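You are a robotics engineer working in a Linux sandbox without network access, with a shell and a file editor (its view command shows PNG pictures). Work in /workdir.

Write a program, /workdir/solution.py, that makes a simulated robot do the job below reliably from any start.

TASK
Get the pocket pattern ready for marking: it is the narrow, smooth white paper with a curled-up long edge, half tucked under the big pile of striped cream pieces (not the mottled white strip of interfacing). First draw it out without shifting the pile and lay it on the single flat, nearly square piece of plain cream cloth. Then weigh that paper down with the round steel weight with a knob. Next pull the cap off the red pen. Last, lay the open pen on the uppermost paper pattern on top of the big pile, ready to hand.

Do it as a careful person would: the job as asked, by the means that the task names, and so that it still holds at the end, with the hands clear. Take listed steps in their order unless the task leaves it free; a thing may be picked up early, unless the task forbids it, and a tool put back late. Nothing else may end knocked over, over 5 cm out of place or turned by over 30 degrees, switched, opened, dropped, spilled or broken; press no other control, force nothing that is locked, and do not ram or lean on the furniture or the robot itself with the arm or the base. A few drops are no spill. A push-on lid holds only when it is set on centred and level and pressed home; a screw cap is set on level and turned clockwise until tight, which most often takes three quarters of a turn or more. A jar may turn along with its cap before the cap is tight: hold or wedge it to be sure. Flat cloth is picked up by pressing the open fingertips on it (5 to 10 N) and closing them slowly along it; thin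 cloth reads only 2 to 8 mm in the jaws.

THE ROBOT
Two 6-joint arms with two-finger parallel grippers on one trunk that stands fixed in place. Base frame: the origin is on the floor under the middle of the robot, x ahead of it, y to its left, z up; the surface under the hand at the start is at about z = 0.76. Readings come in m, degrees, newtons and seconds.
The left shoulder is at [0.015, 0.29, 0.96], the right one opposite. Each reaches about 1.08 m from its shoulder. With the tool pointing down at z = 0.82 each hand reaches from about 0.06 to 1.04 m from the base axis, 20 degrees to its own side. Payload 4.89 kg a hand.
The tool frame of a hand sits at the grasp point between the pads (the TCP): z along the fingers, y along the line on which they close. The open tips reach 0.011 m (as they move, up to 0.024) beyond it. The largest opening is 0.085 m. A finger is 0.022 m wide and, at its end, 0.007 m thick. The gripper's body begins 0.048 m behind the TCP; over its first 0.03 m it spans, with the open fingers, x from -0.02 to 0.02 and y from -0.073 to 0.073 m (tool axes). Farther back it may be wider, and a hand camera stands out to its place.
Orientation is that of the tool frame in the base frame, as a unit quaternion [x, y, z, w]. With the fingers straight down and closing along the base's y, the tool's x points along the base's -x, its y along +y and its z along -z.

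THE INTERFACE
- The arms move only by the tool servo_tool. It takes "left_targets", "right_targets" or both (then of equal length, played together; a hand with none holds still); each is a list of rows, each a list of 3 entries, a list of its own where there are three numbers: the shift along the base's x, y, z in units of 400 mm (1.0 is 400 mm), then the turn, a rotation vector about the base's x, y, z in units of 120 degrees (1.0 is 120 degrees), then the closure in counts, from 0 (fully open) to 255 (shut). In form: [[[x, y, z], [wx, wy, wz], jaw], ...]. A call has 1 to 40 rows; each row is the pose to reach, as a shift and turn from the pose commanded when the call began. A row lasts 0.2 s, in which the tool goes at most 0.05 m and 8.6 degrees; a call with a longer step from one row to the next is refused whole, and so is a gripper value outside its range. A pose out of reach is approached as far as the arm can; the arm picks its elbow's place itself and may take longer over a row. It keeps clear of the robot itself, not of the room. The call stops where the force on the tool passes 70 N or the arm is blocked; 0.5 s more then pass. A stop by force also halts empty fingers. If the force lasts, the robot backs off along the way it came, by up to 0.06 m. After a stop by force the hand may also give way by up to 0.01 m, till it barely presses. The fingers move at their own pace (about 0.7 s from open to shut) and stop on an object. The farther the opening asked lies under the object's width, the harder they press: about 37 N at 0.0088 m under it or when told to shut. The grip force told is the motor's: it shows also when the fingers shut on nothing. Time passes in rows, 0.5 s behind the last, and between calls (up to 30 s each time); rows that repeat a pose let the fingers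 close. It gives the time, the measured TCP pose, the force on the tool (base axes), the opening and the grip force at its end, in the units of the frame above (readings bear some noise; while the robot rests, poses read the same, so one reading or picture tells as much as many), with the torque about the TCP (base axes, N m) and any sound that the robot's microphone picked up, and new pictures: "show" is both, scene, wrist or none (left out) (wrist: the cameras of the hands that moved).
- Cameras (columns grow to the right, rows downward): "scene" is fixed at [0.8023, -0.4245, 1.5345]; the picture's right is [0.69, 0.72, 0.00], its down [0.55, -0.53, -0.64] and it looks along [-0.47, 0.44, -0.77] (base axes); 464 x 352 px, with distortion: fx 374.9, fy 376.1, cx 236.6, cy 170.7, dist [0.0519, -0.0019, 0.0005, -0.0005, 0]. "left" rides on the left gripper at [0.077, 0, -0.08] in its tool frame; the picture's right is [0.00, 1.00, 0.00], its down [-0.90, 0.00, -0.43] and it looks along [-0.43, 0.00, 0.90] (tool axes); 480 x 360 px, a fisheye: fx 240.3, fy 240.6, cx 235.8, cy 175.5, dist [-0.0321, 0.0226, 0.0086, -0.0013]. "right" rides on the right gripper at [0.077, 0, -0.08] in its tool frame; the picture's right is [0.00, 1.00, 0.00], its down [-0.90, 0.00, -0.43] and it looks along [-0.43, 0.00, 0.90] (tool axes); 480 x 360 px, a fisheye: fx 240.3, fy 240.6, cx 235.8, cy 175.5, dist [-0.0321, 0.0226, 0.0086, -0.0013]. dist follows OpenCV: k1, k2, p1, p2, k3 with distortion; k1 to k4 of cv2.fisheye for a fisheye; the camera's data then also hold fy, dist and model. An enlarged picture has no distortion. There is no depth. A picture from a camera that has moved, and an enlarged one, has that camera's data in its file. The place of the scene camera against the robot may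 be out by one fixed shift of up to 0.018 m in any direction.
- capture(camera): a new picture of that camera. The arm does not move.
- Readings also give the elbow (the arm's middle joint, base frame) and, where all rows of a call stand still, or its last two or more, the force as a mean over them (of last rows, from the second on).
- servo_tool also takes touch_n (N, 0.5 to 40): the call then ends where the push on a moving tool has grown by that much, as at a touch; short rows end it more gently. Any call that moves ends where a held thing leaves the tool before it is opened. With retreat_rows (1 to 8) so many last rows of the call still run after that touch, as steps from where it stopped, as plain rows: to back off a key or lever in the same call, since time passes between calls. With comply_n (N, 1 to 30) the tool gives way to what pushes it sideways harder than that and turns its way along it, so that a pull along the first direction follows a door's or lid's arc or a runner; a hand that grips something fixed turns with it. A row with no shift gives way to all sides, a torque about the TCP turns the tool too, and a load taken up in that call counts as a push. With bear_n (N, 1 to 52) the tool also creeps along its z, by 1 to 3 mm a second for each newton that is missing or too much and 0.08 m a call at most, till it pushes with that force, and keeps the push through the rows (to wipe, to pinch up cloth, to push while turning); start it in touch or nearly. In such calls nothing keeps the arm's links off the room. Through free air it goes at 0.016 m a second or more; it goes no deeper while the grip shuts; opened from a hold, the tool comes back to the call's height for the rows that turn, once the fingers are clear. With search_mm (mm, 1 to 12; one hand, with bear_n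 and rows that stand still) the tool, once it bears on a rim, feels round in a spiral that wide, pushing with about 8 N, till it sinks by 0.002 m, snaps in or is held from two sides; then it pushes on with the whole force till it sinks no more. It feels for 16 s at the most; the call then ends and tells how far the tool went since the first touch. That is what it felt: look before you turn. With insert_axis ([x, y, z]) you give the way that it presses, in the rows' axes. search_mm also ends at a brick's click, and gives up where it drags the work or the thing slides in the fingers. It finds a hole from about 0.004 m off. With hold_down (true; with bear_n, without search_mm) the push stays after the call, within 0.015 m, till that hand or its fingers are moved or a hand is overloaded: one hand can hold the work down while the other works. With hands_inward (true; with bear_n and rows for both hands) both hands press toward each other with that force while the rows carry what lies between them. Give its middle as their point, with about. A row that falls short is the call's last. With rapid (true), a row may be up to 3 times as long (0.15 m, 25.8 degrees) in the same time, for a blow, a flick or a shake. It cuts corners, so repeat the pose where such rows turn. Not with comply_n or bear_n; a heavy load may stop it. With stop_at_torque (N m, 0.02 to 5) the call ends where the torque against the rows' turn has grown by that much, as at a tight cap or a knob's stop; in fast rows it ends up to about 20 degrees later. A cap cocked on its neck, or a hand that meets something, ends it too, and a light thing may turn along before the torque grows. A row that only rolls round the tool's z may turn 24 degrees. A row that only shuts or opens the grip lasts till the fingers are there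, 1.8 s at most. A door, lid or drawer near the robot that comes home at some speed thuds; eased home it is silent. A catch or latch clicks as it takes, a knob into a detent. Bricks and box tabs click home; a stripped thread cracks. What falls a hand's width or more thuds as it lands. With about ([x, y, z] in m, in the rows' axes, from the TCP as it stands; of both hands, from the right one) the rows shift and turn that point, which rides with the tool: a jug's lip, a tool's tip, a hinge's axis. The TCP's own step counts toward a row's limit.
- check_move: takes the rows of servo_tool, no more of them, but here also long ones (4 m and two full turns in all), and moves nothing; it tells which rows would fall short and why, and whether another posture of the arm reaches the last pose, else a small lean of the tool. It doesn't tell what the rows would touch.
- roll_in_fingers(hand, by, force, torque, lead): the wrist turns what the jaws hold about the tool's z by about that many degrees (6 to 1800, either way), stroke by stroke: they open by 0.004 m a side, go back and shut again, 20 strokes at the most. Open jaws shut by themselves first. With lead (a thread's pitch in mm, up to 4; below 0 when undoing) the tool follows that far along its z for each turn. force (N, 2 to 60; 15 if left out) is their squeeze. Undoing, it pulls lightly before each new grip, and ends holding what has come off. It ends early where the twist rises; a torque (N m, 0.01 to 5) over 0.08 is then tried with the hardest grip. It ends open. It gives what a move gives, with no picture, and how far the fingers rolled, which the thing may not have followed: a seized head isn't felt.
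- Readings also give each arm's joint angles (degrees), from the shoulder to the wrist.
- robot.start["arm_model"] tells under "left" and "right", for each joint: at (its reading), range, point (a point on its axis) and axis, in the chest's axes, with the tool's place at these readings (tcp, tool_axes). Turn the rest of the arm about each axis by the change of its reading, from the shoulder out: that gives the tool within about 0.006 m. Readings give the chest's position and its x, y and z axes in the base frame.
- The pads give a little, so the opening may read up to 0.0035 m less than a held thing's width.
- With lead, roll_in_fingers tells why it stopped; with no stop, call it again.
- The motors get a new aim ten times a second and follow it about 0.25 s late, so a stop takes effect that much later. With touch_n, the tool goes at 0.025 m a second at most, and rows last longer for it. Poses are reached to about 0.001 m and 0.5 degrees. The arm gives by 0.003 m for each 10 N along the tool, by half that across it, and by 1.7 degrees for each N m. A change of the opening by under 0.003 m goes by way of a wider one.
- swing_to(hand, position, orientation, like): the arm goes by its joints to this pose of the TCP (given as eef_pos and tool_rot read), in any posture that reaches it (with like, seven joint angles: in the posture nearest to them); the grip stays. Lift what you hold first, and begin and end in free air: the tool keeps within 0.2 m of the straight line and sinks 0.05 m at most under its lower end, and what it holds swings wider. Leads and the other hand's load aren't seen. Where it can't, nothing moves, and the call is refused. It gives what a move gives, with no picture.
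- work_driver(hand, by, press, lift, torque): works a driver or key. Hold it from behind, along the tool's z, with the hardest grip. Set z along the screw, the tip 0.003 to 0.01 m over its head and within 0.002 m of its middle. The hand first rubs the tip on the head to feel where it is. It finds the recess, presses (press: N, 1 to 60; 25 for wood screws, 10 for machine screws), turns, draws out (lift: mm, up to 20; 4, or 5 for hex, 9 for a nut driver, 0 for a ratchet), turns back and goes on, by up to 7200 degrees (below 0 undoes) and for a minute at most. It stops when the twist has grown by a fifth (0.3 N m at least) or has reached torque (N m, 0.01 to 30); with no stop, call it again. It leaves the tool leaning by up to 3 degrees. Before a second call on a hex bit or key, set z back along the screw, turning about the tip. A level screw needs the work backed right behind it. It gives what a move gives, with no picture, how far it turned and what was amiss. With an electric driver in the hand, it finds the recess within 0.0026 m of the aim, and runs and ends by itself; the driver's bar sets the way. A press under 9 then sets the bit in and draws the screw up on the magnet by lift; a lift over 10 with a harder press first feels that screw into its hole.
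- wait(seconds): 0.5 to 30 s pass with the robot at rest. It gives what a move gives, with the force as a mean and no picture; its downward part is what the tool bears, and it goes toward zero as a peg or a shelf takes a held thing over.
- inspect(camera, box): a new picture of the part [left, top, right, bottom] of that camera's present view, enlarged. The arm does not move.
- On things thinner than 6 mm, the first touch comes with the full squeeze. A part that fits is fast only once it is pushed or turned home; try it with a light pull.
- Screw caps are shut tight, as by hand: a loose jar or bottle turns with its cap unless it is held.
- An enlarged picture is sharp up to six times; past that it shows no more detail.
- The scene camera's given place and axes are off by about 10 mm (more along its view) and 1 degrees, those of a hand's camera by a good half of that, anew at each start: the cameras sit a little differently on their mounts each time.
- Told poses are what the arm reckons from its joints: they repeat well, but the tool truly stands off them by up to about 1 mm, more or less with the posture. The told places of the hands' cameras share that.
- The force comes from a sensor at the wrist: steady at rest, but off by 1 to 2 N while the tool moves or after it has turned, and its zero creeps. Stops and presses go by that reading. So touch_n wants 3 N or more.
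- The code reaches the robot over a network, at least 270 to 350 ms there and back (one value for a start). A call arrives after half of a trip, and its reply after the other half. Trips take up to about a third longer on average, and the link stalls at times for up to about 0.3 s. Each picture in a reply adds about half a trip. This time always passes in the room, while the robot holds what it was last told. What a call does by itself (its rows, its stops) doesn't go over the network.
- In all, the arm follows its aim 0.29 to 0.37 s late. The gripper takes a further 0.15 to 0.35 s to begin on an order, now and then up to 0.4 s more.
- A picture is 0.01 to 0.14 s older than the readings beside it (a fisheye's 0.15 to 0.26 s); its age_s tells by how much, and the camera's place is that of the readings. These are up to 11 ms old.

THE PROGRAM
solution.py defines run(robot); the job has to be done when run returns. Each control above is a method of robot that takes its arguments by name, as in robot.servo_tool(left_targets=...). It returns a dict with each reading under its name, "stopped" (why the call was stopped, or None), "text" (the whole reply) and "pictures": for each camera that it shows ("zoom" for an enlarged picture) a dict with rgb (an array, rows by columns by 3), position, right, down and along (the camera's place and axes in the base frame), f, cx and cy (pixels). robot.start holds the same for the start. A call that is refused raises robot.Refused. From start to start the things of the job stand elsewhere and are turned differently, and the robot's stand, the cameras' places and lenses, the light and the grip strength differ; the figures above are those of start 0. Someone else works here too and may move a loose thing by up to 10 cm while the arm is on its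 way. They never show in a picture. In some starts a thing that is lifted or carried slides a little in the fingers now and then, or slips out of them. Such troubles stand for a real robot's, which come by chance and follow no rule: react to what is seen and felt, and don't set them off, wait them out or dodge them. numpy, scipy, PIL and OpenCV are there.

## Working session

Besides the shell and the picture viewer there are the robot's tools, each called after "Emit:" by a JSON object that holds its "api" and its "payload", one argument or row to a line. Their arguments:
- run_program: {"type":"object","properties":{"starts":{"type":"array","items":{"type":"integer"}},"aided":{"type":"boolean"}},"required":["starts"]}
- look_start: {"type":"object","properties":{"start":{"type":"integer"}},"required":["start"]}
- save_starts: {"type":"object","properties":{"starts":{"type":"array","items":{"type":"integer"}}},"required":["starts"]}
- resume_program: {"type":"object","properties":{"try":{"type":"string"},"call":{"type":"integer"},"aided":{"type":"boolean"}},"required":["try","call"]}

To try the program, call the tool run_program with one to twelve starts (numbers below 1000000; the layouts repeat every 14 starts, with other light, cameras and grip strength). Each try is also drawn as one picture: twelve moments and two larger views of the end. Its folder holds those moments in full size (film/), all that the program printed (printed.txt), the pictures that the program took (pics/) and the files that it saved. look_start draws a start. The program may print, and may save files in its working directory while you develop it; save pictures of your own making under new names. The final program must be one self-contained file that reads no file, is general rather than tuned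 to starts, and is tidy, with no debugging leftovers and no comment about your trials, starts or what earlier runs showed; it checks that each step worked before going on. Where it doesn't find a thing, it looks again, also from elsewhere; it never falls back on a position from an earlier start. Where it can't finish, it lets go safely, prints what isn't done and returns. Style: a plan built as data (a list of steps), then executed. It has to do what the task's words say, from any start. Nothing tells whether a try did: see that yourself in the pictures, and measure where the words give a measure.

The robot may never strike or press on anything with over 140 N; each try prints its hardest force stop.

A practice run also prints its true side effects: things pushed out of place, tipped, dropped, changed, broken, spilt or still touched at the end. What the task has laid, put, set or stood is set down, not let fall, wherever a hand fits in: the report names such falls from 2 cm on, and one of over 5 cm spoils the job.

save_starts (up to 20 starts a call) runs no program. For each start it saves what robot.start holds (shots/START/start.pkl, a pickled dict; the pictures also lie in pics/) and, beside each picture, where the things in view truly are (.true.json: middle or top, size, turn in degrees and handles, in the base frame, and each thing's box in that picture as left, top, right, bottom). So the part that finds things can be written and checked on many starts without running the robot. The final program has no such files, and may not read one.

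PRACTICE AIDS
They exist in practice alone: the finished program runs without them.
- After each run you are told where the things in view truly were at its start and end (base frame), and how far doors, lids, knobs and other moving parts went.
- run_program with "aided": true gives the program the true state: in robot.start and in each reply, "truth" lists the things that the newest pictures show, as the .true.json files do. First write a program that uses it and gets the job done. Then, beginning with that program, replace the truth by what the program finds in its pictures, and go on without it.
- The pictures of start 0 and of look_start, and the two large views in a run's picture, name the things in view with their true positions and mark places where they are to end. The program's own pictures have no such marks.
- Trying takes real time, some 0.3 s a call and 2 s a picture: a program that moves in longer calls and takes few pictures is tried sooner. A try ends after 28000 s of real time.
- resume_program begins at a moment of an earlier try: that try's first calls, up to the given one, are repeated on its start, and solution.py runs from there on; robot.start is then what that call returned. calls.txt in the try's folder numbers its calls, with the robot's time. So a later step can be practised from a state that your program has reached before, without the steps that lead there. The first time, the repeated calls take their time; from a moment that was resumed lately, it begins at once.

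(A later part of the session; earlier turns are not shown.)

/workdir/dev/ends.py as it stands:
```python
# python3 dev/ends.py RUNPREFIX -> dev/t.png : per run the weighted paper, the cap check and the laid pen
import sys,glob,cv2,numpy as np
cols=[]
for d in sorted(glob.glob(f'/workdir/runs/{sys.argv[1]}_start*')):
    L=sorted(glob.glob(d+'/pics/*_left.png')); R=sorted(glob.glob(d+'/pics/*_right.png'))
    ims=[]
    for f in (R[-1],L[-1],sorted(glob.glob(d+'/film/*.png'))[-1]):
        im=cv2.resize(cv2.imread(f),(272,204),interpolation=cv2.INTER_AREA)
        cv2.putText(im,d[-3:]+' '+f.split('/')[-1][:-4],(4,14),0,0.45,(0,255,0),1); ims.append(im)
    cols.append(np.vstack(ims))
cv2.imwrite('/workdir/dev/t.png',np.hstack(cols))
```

View /workdir/dev/t.png

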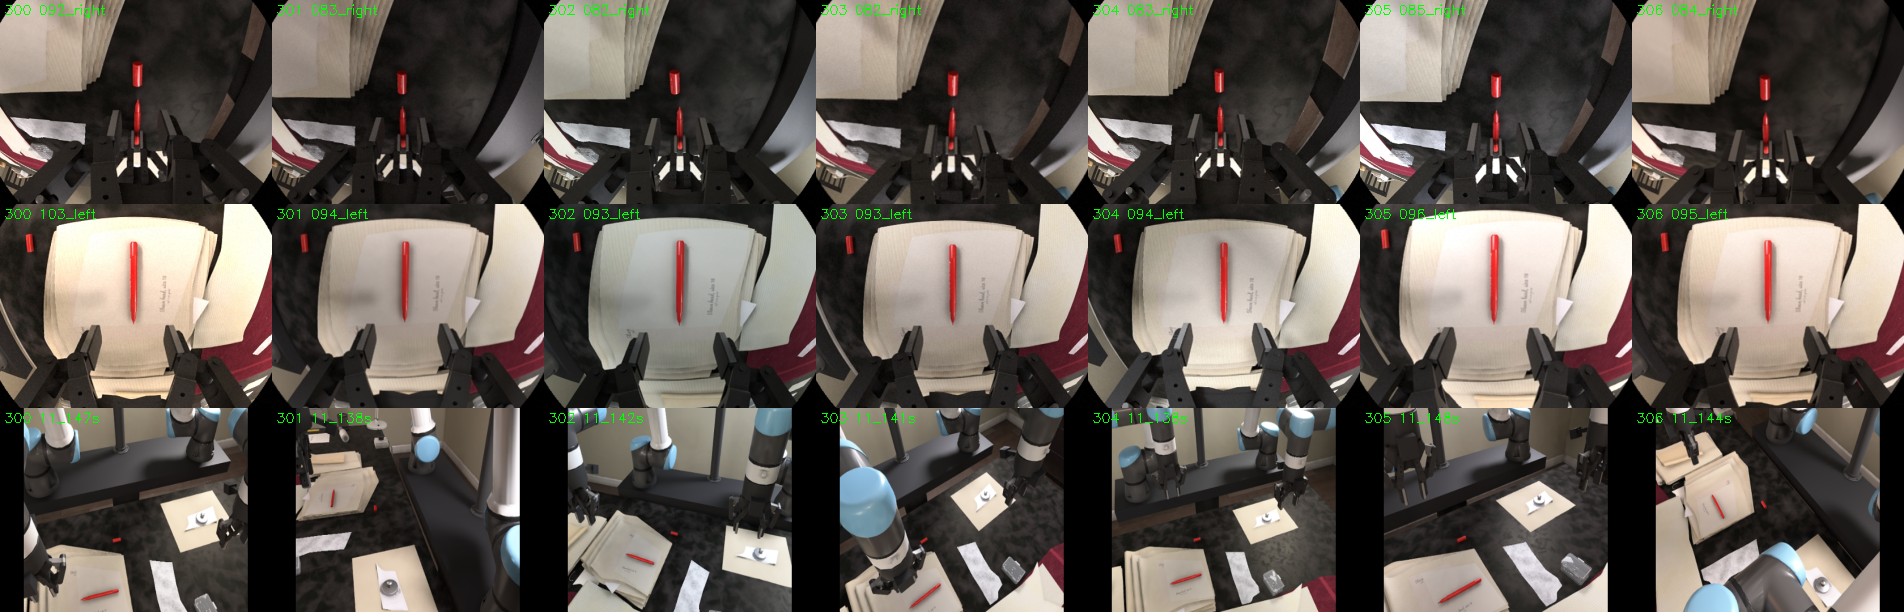

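Emit:
{"api": "run_program", "payload": {
  "starts": [307,308,309,310,311,312,313]
}}

```text
start 307: the program ran to its end; ended at 143 s after 78 calls; force stops 0; side effects: none; picture: runs/026_start307/film.png
truly, at the start (base frame, m): pocket pattern middle [0.649, -0.053, 0.761], its own corners [[0.703, -0.084, 0.76], [0.756, -0.025, 0.762], [0.586, -0.021, 0.768], [0.563, -0.094, 0.76]], 100% lying open; pressing cloth middle [0.447, 0.307, 0.76], its own corners [[0.57, 0.17, 0.76], [0.564, 0.449, 0.76], [0.325, 0.445, 0.761], [0.33, 0.165, 0.761]], 100% lying open; pattern weight middle [0.368, -0.024, 0.775], turned 172.0 degrees; red fabric pen middle [0.457, -0.017, 0.766], turned -180.0 degrees; sleeve head pattern middle [0.645, -0.166, 0.783], its own corners [[0.714, -0.245, 0.783], [0.751, -0.082, 0.783], [0.588, -0.089, 0.783], [0.524, -0.248, 0.783]], 100% lying open; sleeve vent pattern middle [0.621, -0.218, 0.783], its own corners [[0.714, -0.276, 0.783], [0.723, -0.154, 0.783], [0.539, -0.158, 0.783], [0.514, -0.286, 0.783]], 100% lying open; folded top sleeve middle [0.622, -0.231, 0.782], its own corners [[0.751, -0.073, 0.777], [0.762, -0.078, 0.78], [0.535, -0.063, 0.781], [0.529, -0.063, 0.778]], 54% lying open; folded side panel middle [0.613, -0.249, 0.777], its own corners [[0.761, -0.079, 0.772], [0.771, -0.084, 0.775], [0.527, -0.069, 0.775], [0.521, -0.069, 0.773]], 54% lying open; folded front panel middle [0.6, -0.264, 0.772], its own corners [[0.774, -0.079, 0.767], [0.784, -0.084, 0.769], [0.522, -0.069, 0.77], [0.516, -0.068, 0.767]], 53% lying open; folded back panel middle [0.598, -0.261, 0.763], its own corners [[0.786, -0.082, 0.761], [0.796, -0.086, 0.764], [0.516, -0.072, 0.764], [0.51, -0.071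, 0.761]], 55% lying open; collar pattern middle [0.716, -0.223, 0.777], its own corners [[0.762, -0.256, 0.777], [0.785, -0.208, 0.777], [0.665, -0.175, 0.777], [0.652, -0.252, 0.777]], 100% lying open; cuff pattern middle [0.707, -0.335, 0.76], its own corners [[0.789, -0.383, 0.76], [0.77, -0.288, 0.76], [0.632, -0.289, 0.76], [0.638, -0.378, 0.76]], 100% lying open; folded suiting middle [0.685, -0.518, 0.789], its own corners [[0.496, -0.424, 0.776], [0.492, -0.427, 0.786], [0.515, -0.621, 0.791], [0.525, -0.62, 0.783]], 52% lying open; folded pocket bag middle [0.68, -0.517, 0.803], its own corners [[0.58, -0.589, 0.798], [0.582, -0.578, 0.8], [0.784, -0.576, 0.81], [0.783, -0.587, 0.808]], 54% lying open; pen cap middle [0.455, -0.075, 0.766], turned 180.0 degrees; folded lining middle [0.683, -0.542, 0.77], its own corners [[0.487, -0.441, 0.765], [0.497, -0.444, 0.773], [0.493, -0.641, 0.774], [0.483, -0.641, 0.765]], 54% lying open
truly, at the end (base frame, m): pocket pattern middle [0.452, 0.321, 0.762], its own corners [[0.424, 0.266, 0.763], [0.485, 0.216, 0.765], [0.482, 0.385, 0.767], [0.408, 0.405, 0.763]], 100% lying open; pressing cloth middle [0.447, 0.307, 0.76], its own corners [[0.57, 0.17, 0.76], [0.564, 0.449, 0.76], [0.325, 0.445, 0.761], [0.33, 0.165, 0.761]], 100% lying open; pattern weight middle [0.452, 0.325, 0.776], turned 175.0 degrees; red fabric pen middle [0.646, -0.172, 0.788], turned 178.0 degrees; sleeve head pattern middle [0.645, -0.166, 0.783], its own corners [[0.714, -0.245, 0.783], [0.751, -0.082, 0.783], [0.588, -0.089, 0.783], [0.523, -0.248, 0.783]], 100% lying open; sleeve vent pattern middle [0.621, -0.218, 0.783], its own corners [[0.714, -0.276, 0.783], [0.723, -0.154, 0.783], [0.539, -0.158, 0.783], [0.514, -0.286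, 0.783]], 100% lying open; folded top sleeve middle [0.622, -0.231, 0.782], its own corners [[0.751, -0.073, 0.777], [0.762, -0.078, 0.78], [0.535, -0.063, 0.781], [0.529, -0.063, 0.778]], 54% lying open; folded side panel middle [0.613, -0.249, 0.777], its own corners [[0.761, -0.079, 0.772], [0.771, -0.084, 0.775], [0.527, -0.069, 0.775], [0.521, -0.069, 0.773]], 54% lying open; folded front panel middle [0.6, -0.264, 0.772], its own corners [[0.774, -0.079, 0.767], [0.784, -0.084, 0.769], [0.522, -0.069, 0.77], [0.516, -0.068, 0.767]], 53% lying open; folded back panel middle [0.598, -0.261, 0.763], its own corners [[0.786, -0.082, 0.761], [0.796, -0.086, 0.764], [0.516, -0.072, 0.764], [0.51, -0.071, 0.761]], 55% lying open; collar pattern middle [0.716, -0.223, 0.777], its own corners [[0.762, -0.256, 0.777], [0.785, -0.208, 0.777], [0.665, -0.175, 0.777], [0.652, -0.252, 0.777]], 100% lying open; cuff pattern middle [0.707, -0.335, 0.76], its own corners [[0.789, -0.383, 0.76], [0.77, -0.288, 0.76], [0.632, -0.289, 0.76], [0.638, -0.378, 0.76]], 100% lying open; folded suiting middle [0.685, -0.518, 0.789], its own corners [[0.496, -0.424, 0.776], [0.492, -0.427, 0.786], [0.515, -0.621, 0.791], [0.525, -0.62, 0.783]], 52% lying open; folded pocket bag middle [0.68, -0.517, 0.803], its own corners [[0.58, -0.589, 0.798], [0.582, -0.578, 0.8], [0.784, -0.576, 0.81], [0.783, -0.587, 0.808]], 54% lying open; pen cap middle [0.454, -0.075, 0.766], turned 178.0 degrees; folded lining middle [0.683, -0.542, 0.77], its own corners [[0.487, -0.441, 0.765], [0.497, -0.444, 0.773], [0.493, -0.641, 0.774], [0.483, -0.641, 0.765]], 54% lying open
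truly, parts that move: pin box lid turns from 0 (shut) to 175 (open) degrees: -0 at the start, -0 to -0 on the way, -0 at the end
All steps are done.

start 308: the program ran to its end; ended at 142 s after 76 calls; force stops 0; side effects: none; picture: runs/026_start308/film.png
truly, at the start (base frame, m): pocket pattern middle [0.599, -0.153, 0.761], its own corners [[0.653, -0.183, 0.76], [0.706, -0.124, 0.762], [0.536, -0.121, 0.768], [0.513, -0.194, 0.76]], 100% lying open; pressing cloth middle [0.397, 0.208, 0.76], its own corners [[0.52, 0.07, 0.76], [0.514, 0.349, 0.76], [0.275, 0.345, 0.761], [0.28, 0.065, 0.761]], 100% lying open; pattern weight middle [0.289, -0.095, 0.775], turned -175.0 degrees; red fabric pen middle [0.407, -0.117, 0.766], turned -180.0 degrees; sleeve head pattern middle [0.595, -0.266, 0.783], its own corners [[0.664, -0.345, 0.783], [0.701, -0.181, 0.783], [0.538, -0.189, 0.783], [0.474, -0.347, 0.783]], 100% lying open; pin box lid middle [0.733, 0.074, 0.79], turned to -0.0 degrees (shut 0.0, open 175.0); pin box middle [0.733, 0.074, 0.773], turned -173.0 degrees; sleeve vent pattern middle [0.572, -0.318, 0.783], its own corners [[0.664, -0.376, 0.783], [0.673, -0.253, 0.783], [0.489, -0.258, 0.783], [0.465, -0.386, 0.783]], 100% lying open; folded front panel middle [0.55, -0.364, 0.772], its own corners [[0.724, -0.178, 0.767], [0.734, -0.183, 0.769], [0.472, -0.169, 0.77], [0.466, -0.168, 0.767]], 53% lying open; folded side panel middle [0.563, -0.349, 0.777], its own corners [[0.711, -0.179, 0.772], [0.722, -0.184, 0.775], [0.477, -0.169, 0.775], [0.471, -0.169, 0.773]], 54% lying open; folded top sleeve middle [0.572, -0.331, 0.782], its own corners [[0.701, -0.173, 0.777], [0.712, -0.178, 0.78], [0.485, -0.163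, 0.781], [0.479, -0.162, 0.778]], 54% lying open; folded back panel middle [0.548, -0.361, 0.763], its own corners [[0.736, -0.181, 0.761], [0.746, -0.185, 0.764], [0.466, -0.171, 0.764], [0.46, -0.171, 0.761]], 55% lying open; cuff pattern middle [0.657, -0.434, 0.76], its own corners [[0.739, -0.483, 0.76], [0.72, -0.388, 0.76], [0.582, -0.389, 0.76], [0.588, -0.478, 0.76]], 100% lying open; collar pattern middle [0.666, -0.323, 0.777], its own corners [[0.713, -0.355, 0.777], [0.735, -0.308, 0.777], [0.615, -0.275, 0.777], [0.602, -0.352, 0.777]], 100% lying open; folded pocket bag middle [0.63, -0.617, 0.803], its own corners [[0.531, -0.689, 0.798], [0.533, -0.678, 0.8], [0.734, -0.676, 0.81], [0.733, -0.687, 0.808]], 54% lying open; folded suiting middle [0.635, -0.617, 0.789], its own corners [[0.447, -0.524, 0.776], [0.443, -0.526, 0.786], [0.466, -0.72, 0.791], [0.475, -0.72, 0.783]], 52% lying open
truly, at the end (base frame, m): pocket pattern middle [0.399, 0.221, 0.762], its own corners [[0.372, 0.165, 0.763], [0.435, 0.117, 0.766], [0.427, 0.286, 0.767], [0.352, 0.303, 0.763]], 100% lying open; pressing cloth middle [0.397, 0.208, 0.76], its own corners [[0.52, 0.07, 0.76], [0.514, 0.349, 0.76], [0.275, 0.345, 0.761], [0.28, 0.065, 0.761]], 100% lying open; pattern weight middle [0.397, 0.225, 0.776], turned -178.0 degrees; red fabric pen middle [0.597, -0.272, 0.788], turned 178.0 degrees; sleeve head pattern middle [0.595, -0.266, 0.783], its own corners [[0.664, -0.345, 0.783], [0.701, -0.181, 0.783], [0.538, -0.189, 0.783], [0.474, -0.347, 0.783]], 100% lying open; pin box lid middle [0.733, 0.074, 0.79], turned to -0.0 degrees (shut 0.0, open 175.0); pin box middle [0.733, 0.074, 0.773], turned -173.0 degrees; sleeve vent pattern middle [0.572, -0.318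, 0.783], its own corners [[0.664, -0.376, 0.783], [0.673, -0.253, 0.783], [0.489, -0.258, 0.783], [0.465, -0.386, 0.783]], 100% lying open; folded front panel middle [0.55, -0.364, 0.772], its own corners [[0.724, -0.178, 0.767], [0.734, -0.183, 0.769], [0.472, -0.169, 0.77], [0.466, -0.168, 0.767]], 53% lying open; folded side panel middle [0.563, -0.349, 0.777], its own corners [[0.711, -0.179, 0.772], [0.722, -0.184, 0.775], [0.477, -0.169, 0.775], [0.471, -0.169, 0.773]], 54% lying open; folded top sleeve middle [0.572, -0.331, 0.782], its own corners [[0.701, -0.173, 0.777], [0.712, -0.178, 0.78], [0.485, -0.163, 0.781], [0.479, -0.162, 0.778]], 54% lying open; folded back panel middle [0.548, -0.361, 0.763], its own corners [[0.736, -0.181, 0.761], [0.746, -0.185, 0.764], [0.466, -0.171, 0.764], [0.46, -0.171, 0.761]], 55% lying open; cuff pattern middle [0.657, -0.434, 0.76], its own corners [[0.739, -0.483, 0.76], [0.72, -0.388, 0.76], [0.582, -0.389, 0.76], [0.588, -0.478, 0.76]], 100% lying open; collar pattern middle [0.666, -0.323, 0.777], its own corners [[0.713, -0.355, 0.777], [0.735, -0.308, 0.777], [0.615, -0.275, 0.777], [0.602, -0.352, 0.777]], 100% lying open; folded pocket bag middle [0.63, -0.617, 0.803], its own corners [[0.531, -0.689, 0.798], [0.533, -0.678, 0.8], [0.734, -0.676, 0.81], [0.733, -0.687, 0.808]], 54% lying open; folded suiting middle [0.635, -0.617, 0.789], its own corners [[0.447, -0.524, 0.776], [0.443, -0.526, 0.786], [0.466, -0.72, 0.791], [0.475, -0.72, 0.783]], 52% lying open
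truly, parts that move: pin box lid turns from 0 (shut) to 175 (open) degrees: -0 at the start, -0 to -0 on the way, -0 at the end
All steps are done.

start 309: the program ran to its end; ended at 162 s after 91 calls; force stops 0; side effects: none; picture: runs/026_start309/film.png
truly, at the start (base frame, m): pocket pattern middle [0.599, -0.103, 0.761], its own corners [[0.653, -0.134, 0.76], [0.706, -0.075, 0.762], [0.536, -0.071, 0.768], [0.513, -0.144, 0.76]], 100% lying open; pressing cloth middle [0.397, 0.257, 0.76], its own corners [[0.52, 0.12, 0.76], [0.514, 0.399, 0.76], [0.275, 0.395, 0.761], [0.28, 0.115, 0.761]], 100% lying open; pattern weight middle [0.346, 0.019, 0.775], turned 111.0 degrees; red fabric pen middle [0.407, -0.067, 0.766], turned -180.0 degrees; sleeve head pattern middle [0.595, -0.216, 0.783], its own corners [[0.664, -0.295, 0.783], [0.701, -0.132, 0.783], [0.538, -0.139, 0.783], [0.474, -0.298, 0.783]], 100% lying open; collar pattern middle [0.666, -0.273, 0.777], its own corners [[0.712, -0.306, 0.777], [0.735, -0.258, 0.777], [0.615, -0.225, 0.777], [0.602, -0.302, 0.777]], 100% lying open; sleeve vent pattern middle [0.571, -0.268, 0.783], its own corners [[0.664, -0.326, 0.783], [0.673, -0.204, 0.783], [0.489, -0.208, 0.783], [0.464, -0.336, 0.783]], 100% lying open; folded top sleeve middle [0.572, -0.281, 0.782], its own corners [[0.701, -0.123, 0.777], [0.712, -0.128, 0.78], [0.485, -0.113, 0.781], [0.479, -0.113, 0.778]], 54% lying open; folded side panel middle [0.563, -0.299, 0.777], its own corners [[0.711, -0.129, 0.772], [0.721, -0.134, 0.775], [0.477, -0.119, 0.775], [0.471, -0.119, 0.773]], 54% lying open; folded front panel middle [0.55, -0.314, 0.772], its own corners [[0.724, -0.129, 0.767], [0.734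, -0.134, 0.769], [0.472, -0.119, 0.77], [0.466, -0.118, 0.767]], 53% lying open; folded back panel middle [0.548, -0.311, 0.763], its own corners [[0.736, -0.132, 0.761], [0.746, -0.136, 0.764], [0.466, -0.122, 0.764], [0.46, -0.121, 0.761]], 55% lying open; cuff pattern middle [0.657, -0.385, 0.76], its own corners [[0.739, -0.433, 0.76], [0.72, -0.338, 0.76], [0.582, -0.339, 0.76], [0.588, -0.428, 0.76]], 100% lying open; pin box lid middle [0.733, 0.124, 0.79], turned to -0.0 degrees (shut 0.0, open 175.0); interfacing strip middle [0.643, 0.02, 0.761], its own corners [[0.759, -0.031, 0.764], [0.74, 0.058, 0.76], [0.548, 0.072, 0.762], [0.516, -0.013, 0.761]], 100% lying open; pin box middle [0.733, 0.124, 0.773], turned -173.0 degrees; folded front facing middle [0.84, -0.086, 0.767], its own corners [[0.918, 0.231, 0.766], [1.003, 0.217, 0.766], [0.771, 0.243, 0.766], [0.788, 0.255, 0.766]], 62% lying open
truly, at the end (base frame, m): pocket pattern middle [0.397, 0.269, 0.762], its own corners [[0.373, 0.212, 0.763], [0.438, 0.167, 0.766], [0.422, 0.336, 0.767], [0.346, 0.35, 0.763]], 100% lying open; pressing cloth middle [0.397, 0.257, 0.76], its own corners [[0.52, 0.12, 0.76], [0.514, 0.399, 0.76], [0.275, 0.395, 0.761], [0.28, 0.115, 0.761]], 100% lying open; pattern weight middle [0.396, 0.272, 0.776], turned 108.0 degrees; red fabric pen middle [0.598, -0.222, 0.788], turned 179.0 degrees; sleeve head pattern middle [0.595, -0.216, 0.783], its own corners [[0.664, -0.295, 0.783], [0.701, -0.131, 0.783], [0.538, -0.139, 0.783], [0.474, -0.298, 0.783]], 100% lying open; collar pattern middle [0.666, -0.273, 0.777], its own corners [[0.712, -0.306, 0.777], [0.735, -0.258, 0.777], [0.615, -0.225, 0.777], [0.602, -0.302, 0.777]], 100% lying open; sleeve vent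 pattern middle [0.571, -0.268, 0.783], its own corners [[0.664, -0.326, 0.783], [0.673, -0.204, 0.783], [0.489, -0.208, 0.783], [0.464, -0.336, 0.783]], 100% lying open; folded top sleeve middle [0.572, -0.281, 0.782], its own corners [[0.701, -0.123, 0.777], [0.712, -0.128, 0.78], [0.485, -0.113, 0.781], [0.479, -0.113, 0.778]], 54% lying open; folded side panel middle [0.563, -0.299, 0.777], its own corners [[0.711, -0.129, 0.772], [0.721, -0.134, 0.775], [0.477, -0.119, 0.775], [0.471, -0.119, 0.773]], 54% lying open; folded front panel middle [0.55, -0.314, 0.772], its own corners [[0.724, -0.129, 0.767], [0.734, -0.134, 0.769], [0.472, -0.119, 0.77], [0.466, -0.118, 0.767]], 53% lying open; folded back panel middle [0.548, -0.311, 0.763], its own corners [[0.736, -0.132, 0.761], [0.746, -0.136, 0.764], [0.466, -0.122, 0.764], [0.46, -0.121, 0.761]], 55% lying open; cuff pattern middle [0.657, -0.385, 0.76], its own corners [[0.739, -0.433, 0.76], [0.72, -0.338, 0.76], [0.582, -0.339, 0.76], [0.588, -0.428, 0.76]], 100% lying open; pin box lid middle [0.733, 0.124, 0.79], turned to -0.0 degrees (shut 0.0, open 175.0); interfacing strip middle [0.643, 0.02, 0.761], its own corners [[0.759, -0.031, 0.764], [0.74, 0.058, 0.76], [0.548, 0.072, 0.762], [0.516, -0.013, 0.761]], 100% lying open; pin box middle [0.733, 0.124, 0.773], turned -173.0 degrees; folded front facing middle [0.84, -0.086, 0.767], its own corners [[0.918, 0.231, 0.766], [1.003, 0.217, 0.766], [0.771, 0.243, 0.766], [0.788, 0.255, 0.766]], 62% lying open
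truly, parts that move: pin box lid turns from 0 (shut) to 175 (open) degrees: -0 at the start, -0 to -0 on the way, -0 at the end
weigh the paper down: the weight slipped out of the fingers
All steps are done.

start 310: the program ran to its end; ended at 140 s after 77 calls; force stops 0; side effects: none; picture: runs/026_start310/film.png
truly, at the start (base frame, m): pocket pattern middle [0.599, -0.153, 0.761], its own corners [[0.653, -0.183, 0.76], [0.706, -0.124, 0.762], [0.536, -0.121, 0.768], [0.513, -0.194, 0.76]], 100% lying open; pressing cloth middle [0.397, 0.208, 0.76], its own corners [[0.52, 0.07, 0.76], [0.514, 0.349, 0.76], [0.275, 0.345, 0.761], [0.28, 0.065, 0.761]], 100% lying open; pattern weight middle [0.304, -0.203, 0.775], turned 137.0 degrees; red fabric pen middle [0.407, -0.117, 0.766], turned -180.0 degrees; sleeve head pattern middle [0.595, -0.266, 0.783], its own corners [[0.664, -0.345, 0.783], [0.701, -0.181, 0.783], [0.538, -0.189, 0.783], [0.474, -0.347, 0.783]], 100% lying open; pin box lid middle [0.733, 0.074, 0.79], turned to -0.0 degrees (shut 0.0, open 175.0); folded front panel middle [0.55, -0.364, 0.772], its own corners [[0.724, -0.178, 0.767], [0.734, -0.183, 0.769], [0.472, -0.169, 0.77], [0.466, -0.168, 0.767]], 53% lying open; folded side panel middle [0.563, -0.349, 0.777], its own corners [[0.711, -0.179, 0.772], [0.722, -0.184, 0.775], [0.477, -0.169, 0.775], [0.471, -0.169, 0.773]], 54% lying open; sleeve vent pattern middle [0.572, -0.318, 0.783], its own corners [[0.664, -0.376, 0.783], [0.673, -0.253, 0.783], [0.489, -0.258, 0.783], [0.465, -0.386, 0.783]], 100% lying open; folded top sleeve middle [0.572, -0.331, 0.782], its own corners [[0.701, -0.173, 0.777], [0.712, -0.178, 0.78], [0.485, -0.163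, 0.781], [0.479, -0.162, 0.778]], 54% lying open; folded back panel middle [0.548, -0.361, 0.763], its own corners [[0.736, -0.181, 0.761], [0.746, -0.185, 0.764], [0.466, -0.171, 0.764], [0.46, -0.171, 0.761]], 55% lying open; pin box middle [0.733, 0.074, 0.773], turned -173.0 degrees; cuff pattern middle [0.657, -0.434, 0.76], its own corners [[0.739, -0.483, 0.76], [0.72, -0.388, 0.76], [0.582, -0.389, 0.76], [0.588, -0.478, 0.76]], 100% lying open; folded pocket bag middle [0.63, -0.617, 0.803], its own corners [[0.531, -0.689, 0.798], [0.533, -0.678, 0.8], [0.734, -0.676, 0.81], [0.733, -0.687, 0.808]], 54% lying open; folded suiting middle [0.635, -0.617, 0.789], its own corners [[0.447, -0.524, 0.776], [0.443, -0.526, 0.786], [0.466, -0.72, 0.791], [0.475, -0.72, 0.783]], 52% lying open; collar pattern middle [0.666, -0.323, 0.777], its own corners [[0.713, -0.355, 0.777], [0.735, -0.308, 0.777], [0.615, -0.275, 0.777], [0.602, -0.352, 0.777]], 100% lying open
truly, at the end (base frame, m): pocket pattern middle [0.398, 0.22, 0.762], its own corners [[0.373, 0.163, 0.763], [0.438, 0.117, 0.765], [0.424, 0.286, 0.767], [0.349, 0.301, 0.763]], 100% lying open; pressing cloth middle [0.397, 0.208, 0.76], its own corners [[0.52, 0.07, 0.76], [0.514, 0.349, 0.76], [0.275, 0.345, 0.761], [0.28, 0.065, 0.761]], 100% lying open; pattern weight middle [0.395, 0.223, 0.776], turned 144.0 degrees; red fabric pen middle [0.592, -0.271, 0.788], turned -4.0 degrees; sleeve head pattern middle [0.595, -0.266, 0.783], its own corners [[0.664, -0.345, 0.783], [0.701, -0.181, 0.783], [0.538, -0.189, 0.783], [0.474, -0.347, 0.783]], 100% lying open; pin box lid middle [0.733, 0.074, 0.79], turned to -0.0 degrees (shut 0.0, open 175.0); folded front panel middle [0.55, -0.364,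 0.772], its own corners [[0.724, -0.178, 0.767], [0.734, -0.183, 0.769], [0.472, -0.169, 0.77], [0.466, -0.168, 0.767]], 53% lying open; folded side panel middle [0.563, -0.349, 0.777], its own corners [[0.711, -0.179, 0.772], [0.722, -0.184, 0.775], [0.477, -0.169, 0.775], [0.471, -0.169, 0.773]], 54% lying open; sleeve vent pattern middle [0.572, -0.318, 0.783], its own corners [[0.664, -0.376, 0.783], [0.673, -0.253, 0.783], [0.489, -0.258, 0.783], [0.465, -0.386, 0.783]], 100% lying open; folded top sleeve middle [0.572, -0.331, 0.782], its own corners [[0.701, -0.173, 0.777], [0.712, -0.178, 0.78], [0.485, -0.163, 0.781], [0.479, -0.162, 0.778]], 54% lying open; folded back panel middle [0.548, -0.361, 0.763], its own corners [[0.736, -0.181, 0.761], [0.746, -0.185, 0.764], [0.466, -0.171, 0.764], [0.46, -0.171, 0.761]], 55% lying open; pin box middle [0.733, 0.074, 0.773], turned -173.0 degrees; cuff pattern middle [0.657, -0.434, 0.76], its own corners [[0.739, -0.483, 0.76], [0.72, -0.388, 0.76], [0.582, -0.389, 0.76], [0.588, -0.478, 0.76]], 100% lying open; folded pocket bag middle [0.63, -0.617, 0.803], its own corners [[0.531, -0.689, 0.798], [0.533, -0.678, 0.8], [0.734, -0.676, 0.81], [0.733, -0.687, 0.808]], 54% lying open; folded suiting middle [0.635, -0.617, 0.789], its own corners [[0.447, -0.524, 0.776], [0.443, -0.526, 0.786], [0.466, -0.72, 0.791], [0.475, -0.72, 0.783]], 52% lying open; collar pattern middle [0.666, -0.323, 0.777], its own corners [[0.713, -0.355, 0.777], [0.735, -0.308, 0.777], [0.615, -0.275, 0.777], [0.602, -0.352, 0.777]], 100% lying open
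truly, parts that move: pin box lid turns from 0 (shut) to 175 (open) degrees: -0 at the start, -0 to -0 on the way, -0 at the end
All steps are done.

start 311: the program ran to its end; ended at 139 s after 76 calls; force stops 0; side effects: none; picture: runs/026_start311/film.png
truly, at the start (base frame, m): pocket pattern middle [0.599, -0.103, 0.761], its own corners [[0.653, -0.134, 0.76], [0.706, -0.075, 0.762], [0.536, -0.071, 0.768], [0.513, -0.144, 0.76]], 100% lying open; pressing cloth middle [0.397, 0.257, 0.76], its own corners [[0.52, 0.12, 0.76], [0.514, 0.399, 0.76], [0.275, 0.395, 0.761], [0.28, 0.115, 0.761]], 100% lying open; pattern weight middle [0.339, -0.035, 0.775], turned -59.0 degrees; red fabric pen middle [0.407, -0.067, 0.766], turned -180.0 degrees; sleeve head pattern middle [0.595, -0.216, 0.783], its own corners [[0.664, -0.295, 0.783], [0.701, -0.132, 0.783], [0.538, -0.139, 0.783], [0.474, -0.298, 0.783]], 100% lying open; sleeve vent pattern middle [0.571, -0.268, 0.783], its own corners [[0.664, -0.326, 0.783], [0.673, -0.204, 0.783], [0.489, -0.208, 0.783], [0.464, -0.336, 0.783]], 100% lying open; folded top sleeve middle [0.572, -0.281, 0.782], its own corners [[0.701, -0.123, 0.777], [0.712, -0.128, 0.78], [0.485, -0.113, 0.781], [0.479, -0.113, 0.778]], 54% lying open; folded side panel middle [0.563, -0.299, 0.777], its own corners [[0.711, -0.129, 0.772], [0.721, -0.134, 0.775], [0.477, -0.119, 0.775], [0.471, -0.119, 0.773]], 54% lying open; folded front panel middle [0.55, -0.314, 0.772], its own corners [[0.724, -0.129, 0.767], [0.734, -0.134, 0.769], [0.472, -0.119, 0.77], [0.466, -0.118, 0.767]], 53% lying open; folded back panel middle [0.548, -0.311, 0.763], its own corners [[0.736, -0.132, 0.761], [0.746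, -0.136, 0.764], [0.466, -0.122, 0.764], [0.46, -0.121, 0.761]], 55% lying open; collar pattern middle [0.666, -0.273, 0.777], its own corners [[0.712, -0.306, 0.777], [0.735, -0.258, 0.777], [0.615, -0.225, 0.777], [0.602, -0.302, 0.777]], 100% lying open; pin box lid middle [0.733, 0.124, 0.79], turned to -0.0 degrees (shut 0.0, open 175.0); pin box middle [0.733, 0.124, 0.773], turned -173.0 degrees; cuff pattern middle [0.657, -0.385, 0.76], its own corners [[0.739, -0.433, 0.76], [0.72, -0.338, 0.76], [0.582, -0.339, 0.76], [0.588, -0.428, 0.76]], 100% lying open; pen cap middle [0.405, -0.125, 0.766], turned 180.0 degrees; interfacing strip middle [0.643, 0.02, 0.761], its own corners [[0.759, -0.031, 0.764], [0.74, 0.058, 0.76], [0.548, 0.072, 0.762], [0.516, -0.013, 0.761]], 100% lying open
truly, at the end (base frame, m): pocket pattern middle [0.402, 0.271, 0.762], its own corners [[0.373, 0.216, 0.763], [0.434, 0.166, 0.765], [0.432, 0.335, 0.767], [0.357, 0.355, 0.763]], 100% lying open; pressing cloth middle [0.397, 0.257, 0.76], its own corners [[0.52, 0.12, 0.76], [0.514, 0.399, 0.76], [0.275, 0.395, 0.761], [0.28, 0.115, 0.761]], 100% lying open; pattern weight middle [0.401, 0.274, 0.776], turned -63.0 degrees; red fabric pen middle [0.593, -0.221, 0.788], turned -4.0 degrees; sleeve head pattern middle [0.595, -0.216, 0.783], its own corners [[0.664, -0.295, 0.783], [0.701, -0.131, 0.783], [0.538, -0.139, 0.783], [0.474, -0.298, 0.783]], 100% lying open; sleeve vent pattern middle [0.571, -0.268, 0.783], its own corners [[0.664, -0.326, 0.783], [0.673, -0.204, 0.783], [0.489, -0.208, 0.783], [0.464, -0.336, 0.783]], 100% lying open; folded top sleeve middle [0.572, -0.281, 0.782], its own corners [[0.701, -0.123, 0.777], [0.712, -0.128, 0.78], [0.485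, -0.113, 0.781], [0.479, -0.113, 0.778]], 54% lying open; folded side panel middle [0.563, -0.299, 0.777], its own corners [[0.711, -0.129, 0.772], [0.721, -0.134, 0.775], [0.477, -0.119, 0.775], [0.471, -0.119, 0.773]], 54% lying open; folded front panel middle [0.55, -0.314, 0.772], its own corners [[0.724, -0.129, 0.767], [0.734, -0.134, 0.769], [0.472, -0.119, 0.77], [0.466, -0.118, 0.767]], 53% lying open; folded back panel middle [0.548, -0.311, 0.763], its own corners [[0.736, -0.132, 0.761], [0.746, -0.136, 0.764], [0.466, -0.122, 0.764], [0.46, -0.121, 0.761]], 55% lying open; pin box lid middle [0.733, 0.124, 0.79], turned to -0.0 degrees (shut 0.0, open 175.0); collar pattern middle [0.666, -0.273, 0.777], its own corners [[0.712, -0.306, 0.777], [0.735, -0.258, 0.777], [0.615, -0.225, 0.777], [0.602, -0.302, 0.777]], 100% lying open; pin box middle [0.733, 0.124, 0.773], turned -173.0 degrees; cuff pattern middle [0.657, -0.385, 0.76], its own corners [[0.739, -0.433, 0.76], [0.72, -0.338, 0.76], [0.582, -0.339, 0.76], [0.588, -0.428, 0.76]], 100% lying open; pen cap middle [0.403, -0.125, 0.766], turned 177.0 degrees; interfacing strip middle [0.643, 0.02, 0.761], its own corners [[0.759, -0.031, 0.764], [0.74, 0.058, 0.76], [0.548, 0.072, 0.762], [0.516, -0.013, 0.761]], 100% lying open
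truly, parts that move: pin box lid turns from 0 (shut) to 175 (open) degrees: -0 at the start, -0 to -0 on the way, -0 at the end
All steps are done.

start 312: the program ran to its end; ended at 146 s after 84 calls; force stops 0; side effects: none; picture: runs/026_start312/film.png
truly, at the start (base frame, m): pocket pattern middle [0.599, -0.103, 0.761], its own corners [[0.653, -0.133, 0.76], [0.706, -0.074, 0.762], [0.536, -0.071, 0.768], [0.513, -0.144, 0.76]], 100% lying open; pressing cloth middle [0.397, 0.258, 0.76], its own corners [[0.52, 0.12, 0.76], [0.514, 0.399, 0.76], [0.275, 0.395, 0.761], [0.28, 0.115, 0.761]], 100% lying open; pattern weight middle [0.28, -0.051, 0.775], turned 30.0 degrees; red fabric pen middle [0.407, -0.067, 0.766], turned -180.0 degrees; sleeve head pattern middle [0.595, -0.216, 0.783], its own corners [[0.664, -0.295, 0.783], [0.701, -0.131, 0.783], [0.538, -0.139, 0.783], [0.474, -0.297, 0.783]], 100% lying open; sleeve vent pattern middle [0.572, -0.268, 0.783], its own corners [[0.664, -0.326, 0.783], [0.673, -0.203, 0.783], [0.489, -0.208, 0.783], [0.465, -0.336, 0.783]], 100% lying open; folded top sleeve middle [0.572, -0.281, 0.782], its own corners [[0.701, -0.123, 0.777], [0.712, -0.128, 0.78], [0.485, -0.113, 0.781], [0.479, -0.112, 0.778]], 54% lying open; folded side panel middle [0.563, -0.299, 0.777], its own corners [[0.711, -0.129, 0.772], [0.722, -0.134, 0.775], [0.477, -0.119, 0.775], [0.471, -0.119, 0.773]], 54% lying open; folded front panel middle [0.55, -0.314, 0.772], its own corners [[0.724, -0.128, 0.767], [0.734, -0.133, 0.769], [0.472, -0.119, 0.77], [0.466, -0.118, 0.767]], 53% lying open; folded back panel middle [0.548, -0.311, 0.763], its own corners [[0.736, -0.131, 0.761], [0.746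, -0.135, 0.764], [0.466, -0.121, 0.764], [0.46, -0.121, 0.761]], 55% lying open; collar pattern middle [0.666, -0.273, 0.777], its own corners [[0.713, -0.305, 0.777], [0.735, -0.258, 0.777], [0.615, -0.225, 0.777], [0.602, -0.302, 0.777]], 100% lying open; cuff pattern middle [0.657, -0.384, 0.76], its own corners [[0.739, -0.433, 0.76], [0.72, -0.338, 0.76], [0.582, -0.339, 0.76], [0.588, -0.428, 0.76]], 100% lying open; pin box lid middle [0.733, 0.124, 0.79], turned to -0.0 degrees (shut 0.0, open 175.0); pin box middle [0.733, 0.124, 0.773], turned -173.0 degrees; interfacing strip middle [0.643, 0.02, 0.761], its own corners [[0.759, -0.03, 0.764], [0.74, 0.058, 0.76], [0.548, 0.072, 0.762], [0.516, -0.013, 0.761]], 100% lying open; folded pocket bag middle [0.63, -0.567, 0.803], its own corners [[0.531, -0.639, 0.798], [0.532, -0.628, 0.8], [0.734, -0.626, 0.81], [0.733, -0.637, 0.808]], 54% lying open
truly, at the end (base frame, m): pocket pattern middle [0.406, 0.266, 0.762], its own corners [[0.38, 0.209, 0.763], [0.444, 0.162, 0.765], [0.433, 0.331, 0.768], [0.357, 0.347, 0.764]], 100% lying open; pressing cloth middle [0.397, 0.258, 0.76], its own corners [[0.52, 0.12, 0.76], [0.514, 0.399, 0.76], [0.275, 0.395, 0.761], [0.28, 0.115, 0.761]], 100% lying open; pattern weight middle [0.405, 0.266, 0.776], turned 34.0 degrees; red fabric pen middle [0.592, -0.221, 0.788], turned -4.0 degrees; sleeve head pattern middle [0.595, -0.216, 0.783], its own corners [[0.664, -0.295, 0.783], [0.701, -0.131, 0.783], [0.538, -0.139, 0.783], [0.474, -0.297, 0.783]], 100% lying open; sleeve vent pattern middle [0.572, -0.268, 0.783], its own corners [[0.664, -0.326, 0.783], [0.673, -0.203, 0.783], [0.489, -0.208, 0.783], [0.465, -0.336, 0.783]], 100% lying open; folded top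 sleeve middle [0.572, -0.281, 0.782], its own corners [[0.701, -0.123, 0.777], [0.712, -0.128, 0.78], [0.485, -0.113, 0.781], [0.479, -0.112, 0.778]], 54% lying open; folded side panel middle [0.563, -0.299, 0.777], its own corners [[0.711, -0.129, 0.772], [0.722, -0.134, 0.775], [0.477, -0.119, 0.775], [0.471, -0.119, 0.773]], 54% lying open; folded front panel middle [0.55, -0.314, 0.772], its own corners [[0.724, -0.128, 0.767], [0.734, -0.133, 0.769], [0.472, -0.119, 0.77], [0.466, -0.118, 0.767]], 53% lying open; folded back panel middle [0.548, -0.311, 0.763], its own corners [[0.736, -0.131, 0.761], [0.746, -0.135, 0.764], [0.466, -0.121, 0.764], [0.46, -0.121, 0.761]], 55% lying open; collar pattern middle [0.666, -0.273, 0.777], its own corners [[0.713, -0.305, 0.777], [0.735, -0.258, 0.777], [0.615, -0.225, 0.777], [0.602, -0.302, 0.777]], 100% lying open; cuff pattern middle [0.657, -0.384, 0.76], its own corners [[0.739, -0.433, 0.76], [0.72, -0.338, 0.76], [0.582, -0.339, 0.76], [0.588, -0.428, 0.76]], 100% lying open; pin box lid middle [0.733, 0.124, 0.79], turned to -0.0 degrees (shut 0.0, open 175.0); pin box middle [0.733, 0.124, 0.773], turned -173.0 degrees; interfacing strip middle [0.643, 0.02, 0.761], its own corners [[0.759, -0.03, 0.764], [0.74, 0.058, 0.76], [0.548, 0.072, 0.762], [0.516, -0.013, 0.761]], 100% lying open; folded pocket bag middle [0.63, -0.567, 0.803], its own corners [[0.531, -0.639, 0.798], [0.532, -0.628, 0.8], [0.734, -0.626, 0.81], [0.733, -0.637, 0.808]], 54% lying open
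truly, parts that move: pin box lid turns from 0 (shut) to 175 (open) degrees: -0 at the start, -0 to -0 on the way, -0 at the end
All steps are done.

start 313: the program ran to its end; ended at 159 s after 90 calls; force stops 0; side effects: none; picture: runs/026_start313/film.png
truly, at the start (base frame, m): pocket pattern middle [0.549, -0.103, 0.761], its own corners [[0.603, -0.134, 0.76], [0.656, -0.075, 0.762], [0.486, -0.071, 0.768], [0.463, -0.144, 0.76]], 100% lying open; pressing cloth middle [0.347, 0.257, 0.76], its own corners [[0.47, 0.12, 0.76], [0.464, 0.399, 0.76], [0.225, 0.395, 0.761], [0.23, 0.115, 0.761]], 100% lying open; pattern weight middle [0.313, 0.055, 0.775], turned -48.0 degrees; red fabric pen middle [0.357, -0.067, 0.766], turned -180.0 degrees; sleeve head pattern middle [0.545, -0.216, 0.783], its own corners [[0.614, -0.295, 0.783], [0.651, -0.132, 0.783], [0.488, -0.139, 0.783], [0.424, -0.298, 0.783]], 100% lying open; pin box lid middle [0.683, 0.124, 0.79], turned to -0.0 degrees (shut 0.0, open 175.0); sleeve vent pattern middle [0.521, -0.268, 0.783], its own corners [[0.614, -0.326, 0.783], [0.623, -0.204, 0.783], [0.439, -0.208, 0.783], [0.414, -0.336, 0.783]], 100% lying open; pin box middle [0.683, 0.124, 0.773], turned -173.0 degrees; folded top sleeve middle [0.522, -0.281, 0.782], its own corners [[0.651, -0.123, 0.777], [0.662, -0.128, 0.78], [0.435, -0.113, 0.781], [0.429, -0.113, 0.778]], 54% lying open; folded side panel middle [0.513, -0.299, 0.777], its own corners [[0.661, -0.129, 0.772], [0.671, -0.134, 0.775], [0.427, -0.119, 0.775], [0.421, -0.119, 0.773]], 54% lying open; collar pattern middle [0.616, -0.273, 0.777], its own corners [[0.662, -0.306, 0.777], [0.685, -0.258, 0.777], [0.565, -0.225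, 0.777], [0.552, -0.302, 0.777]], 100% lying open; folded front panel middle [0.5, -0.314, 0.772], its own corners [[0.674, -0.129, 0.767], [0.684, -0.134, 0.769], [0.422, -0.119, 0.77], [0.416, -0.118, 0.767]], 53% lying open; folded back panel middle [0.498, -0.311, 0.763], its own corners [[0.686, -0.132, 0.761], [0.696, -0.136, 0.764], [0.416, -0.122, 0.764], [0.41, -0.121, 0.761]], 55% lying open; interfacing strip middle [0.593, 0.02, 0.761], its own corners [[0.709, -0.031, 0.764], [0.69, 0.058, 0.76], [0.498, 0.072, 0.762], [0.466, -0.013, 0.761]], 100% lying open; cuff pattern middle [0.607, -0.385, 0.76], its own corners [[0.689, -0.433, 0.76], [0.67, -0.338, 0.76], [0.532, -0.339, 0.76], [0.538, -0.428, 0.76]], 100% lying open; pen cap middle [0.355, -0.125, 0.766], turned 180.0 degrees
truly, at the end (base frame, m): pocket pattern middle [0.355, 0.268, 0.762], its own corners [[0.327, 0.213, 0.763], [0.389, 0.163, 0.766], [0.385, 0.333, 0.768], [0.31, 0.352, 0.763]], 100% lying open; pressing cloth middle [0.347, 0.257, 0.76], its own corners [[0.47, 0.12, 0.76], [0.464, 0.399, 0.76], [0.225, 0.395, 0.761], [0.23, 0.115, 0.761]], 100% lying open; pattern weight middle [0.354, 0.27, 0.776], turned -37.0 degrees; red fabric pen middle [0.546, -0.221, 0.788], turned 178.0 degrees; sleeve head pattern middle [0.545, -0.216, 0.783], its own corners [[0.614, -0.295, 0.783], [0.651, -0.131, 0.783], [0.488, -0.139, 0.783], [0.424, -0.298, 0.783]], 100% lying open; pin box lid middle [0.683, 0.124, 0.79], turned to -0.0 degrees (shut 0.0, open 175.0); sleeve vent pattern middle [0.521, -0.268, 0.783], its own corners [[0.614, -0.326, 0.783], [0.623, -0.204, 0.783], [0.439, -0.208, 0.783], [0.414, -0.336, 0.783]], 100% lying open; pin box middle [0.683, 0.124, 0.773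], turned -173.0 degrees; folded top sleeve middle [0.522, -0.281, 0.782], its own corners [[0.651, -0.123, 0.777], [0.662, -0.128, 0.78], [0.435, -0.113, 0.781], [0.429, -0.113, 0.778]], 54% lying open; folded side panel middle [0.513, -0.299, 0.777], its own corners [[0.661, -0.129, 0.772], [0.671, -0.134, 0.775], [0.427, -0.119, 0.775], [0.421, -0.119, 0.773]], 54% lying open; collar pattern middle [0.616, -0.273, 0.777], its own corners [[0.662, -0.306, 0.777], [0.685, -0.258, 0.777], [0.565, -0.225, 0.777], [0.552, -0.302, 0.777]], 100% lying open; folded front panel middle [0.5, -0.314, 0.772], its own corners [[0.674, -0.129, 0.767], [0.684, -0.134, 0.769], [0.422, -0.119, 0.77], [0.416, -0.118, 0.767]], 53% lying open; folded back panel middle [0.498, -0.311, 0.763], its own corners [[0.686, -0.132, 0.761], [0.696, -0.136, 0.764], [0.416, -0.122, 0.764], [0.41, -0.121, 0.761]], 55% lying open; interfacing strip middle [0.593, 0.02, 0.761], its own corners [[0.709, -0.031, 0.764], [0.69, 0.058, 0.76], [0.498, 0.072, 0.762], [0.466, -0.013, 0.761]], 100% lying open; cuff pattern middle [0.607, -0.385, 0.76], its own corners [[0.689, -0.433, 0.76], [0.67, -0.338, 0.76], [0.532, -0.339, 0.76], [0.538, -0.428, 0.76]], 100% lying open; pen cap middle [0.357, -0.126, 0.766], turned 177.0 degrees
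truly, parts that move: pin box lid turns from 0 (shut) to 175 (open) degrees: -0 at the start, -0 to -0 on the way, -0 at the end
weigh the paper down: the weight slipped out of the fingers
All steps are done.
```

```bash
cd /workdir; python3 dev/ends.py 026; md5sum solution.py runs/025_start300/solution.py runs/026_start313/solution.py; cat runs/025_start*/printed.txt runs/026_start*/printed.txt | sort | uniq -c; grep -n "#" solution.py | grep -v "\-\-\-\-" | cut -c1-140
```

```text
b045d2505d5a6900eea29a68627cbdb2  solution.py
b045d2505d5a6900eea29a68627cbdb2  runs/025_start300/solution.py
b045d2505d5a6900eea29a68627cbdb2  runs/026_start313/solution.py
     14 All steps are done.
      2 weigh the paper down: the weight slipped out of the fingers
21:# Gripper geometry, in metres.
25:CAMERA_BACK = 0.077         # the camera sits this far behind the way it faces ...
26:CAMERA_UP = 0.08            # ... and this far above the grasp point
27:LEFT_FACING = (-170.0, 95.0)  # headings that the left wrist can turn to, degrees
328:PAPER_MOTTLING = 0.015      # the most by which smooth paper wavers in lightness
329:PATTERN_FADE = 0.067        # a tint that would fade to cream in less than this marks an edge
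331:WEIGHT_DISC = 0.009         # thickness of the disc under the knob
716:TRAVEL_Z = TABLE_Z + 0.1    # a grasp point this high keeps the fingers over everything
718:# Spots over which the left hand looks for things: those near the robot, and those further out.
729:    cloth: Optional[np.ndarray] = None          # corners
730:    paper: Optional[Paper] = None               # as last seen off the cloth
731:    weight_spot: Optional[np.ndarray] = None    # on the laid paper
734:    pile: Optional[np.ndarray] = None           # outline
735:    pattern: Optional[np.ndarray] = None        # outline of the uppermost pattern
737:    held: Optional[str] = None                  # what the left hand holds
905:SCOOP_ROLL = 50.0           # the hand leans this far, so that the paper is hardly bent
1016:KNOB_TIP_HEIGHT = 0.013     # the fingertips stay just over the disc
1073:PEN_LEAN = 15.0             # the two hands lean apart by this much each
1079:CAPPED_FROM = 0.14          # a pen whose red part is shorter has no cap on
1081:AXIS_OVER_TIP = 0.0014      # with it the fingers' lower corners stay just over the table
1083:PEN_RELEASE_HEIGHT = 0.003  # fingers that press on the pile would ruck up its sheets
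grep: warning: stray \ before -
grep: warning: stray \ before -
grep: warning: stray \ before -
```

View /workdir/dev/t.png

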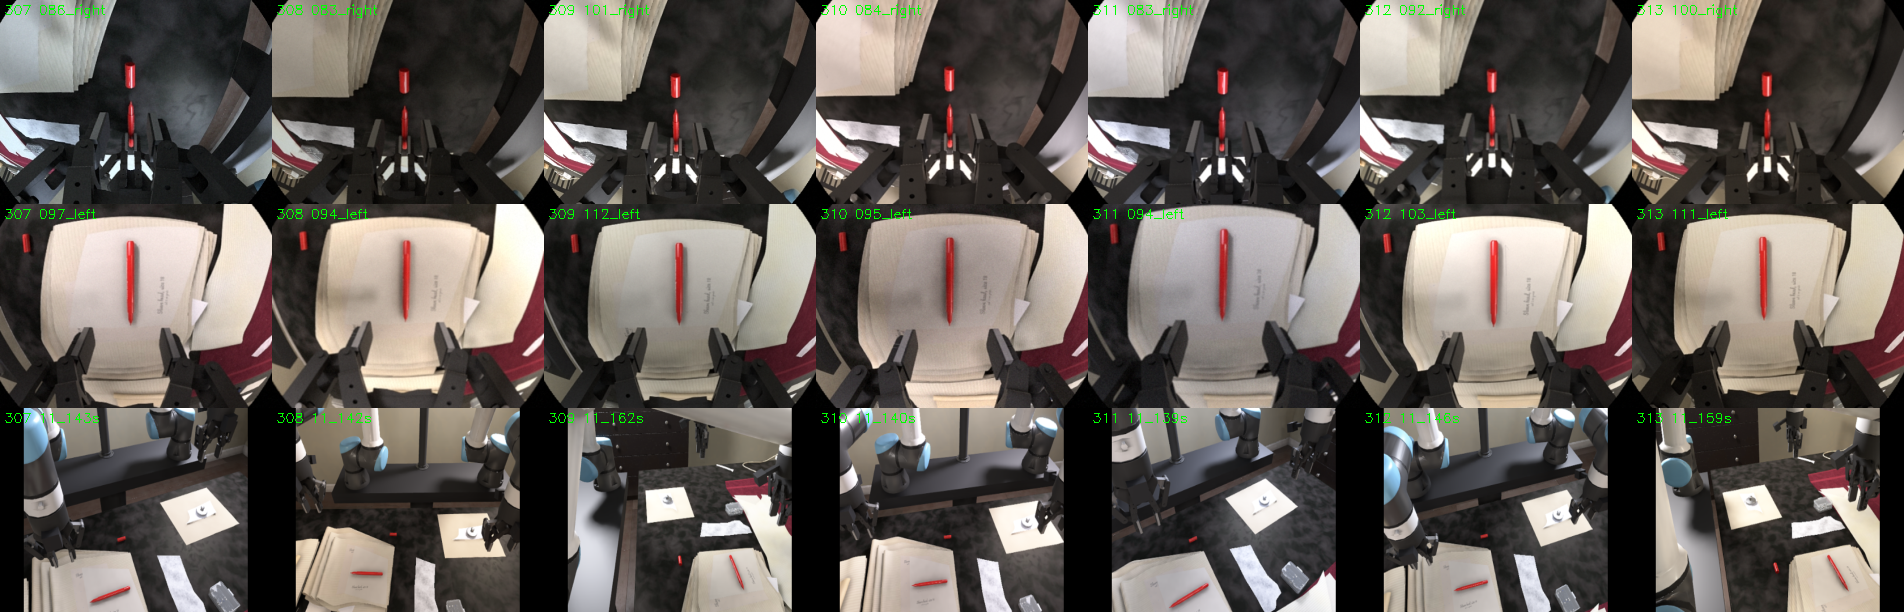

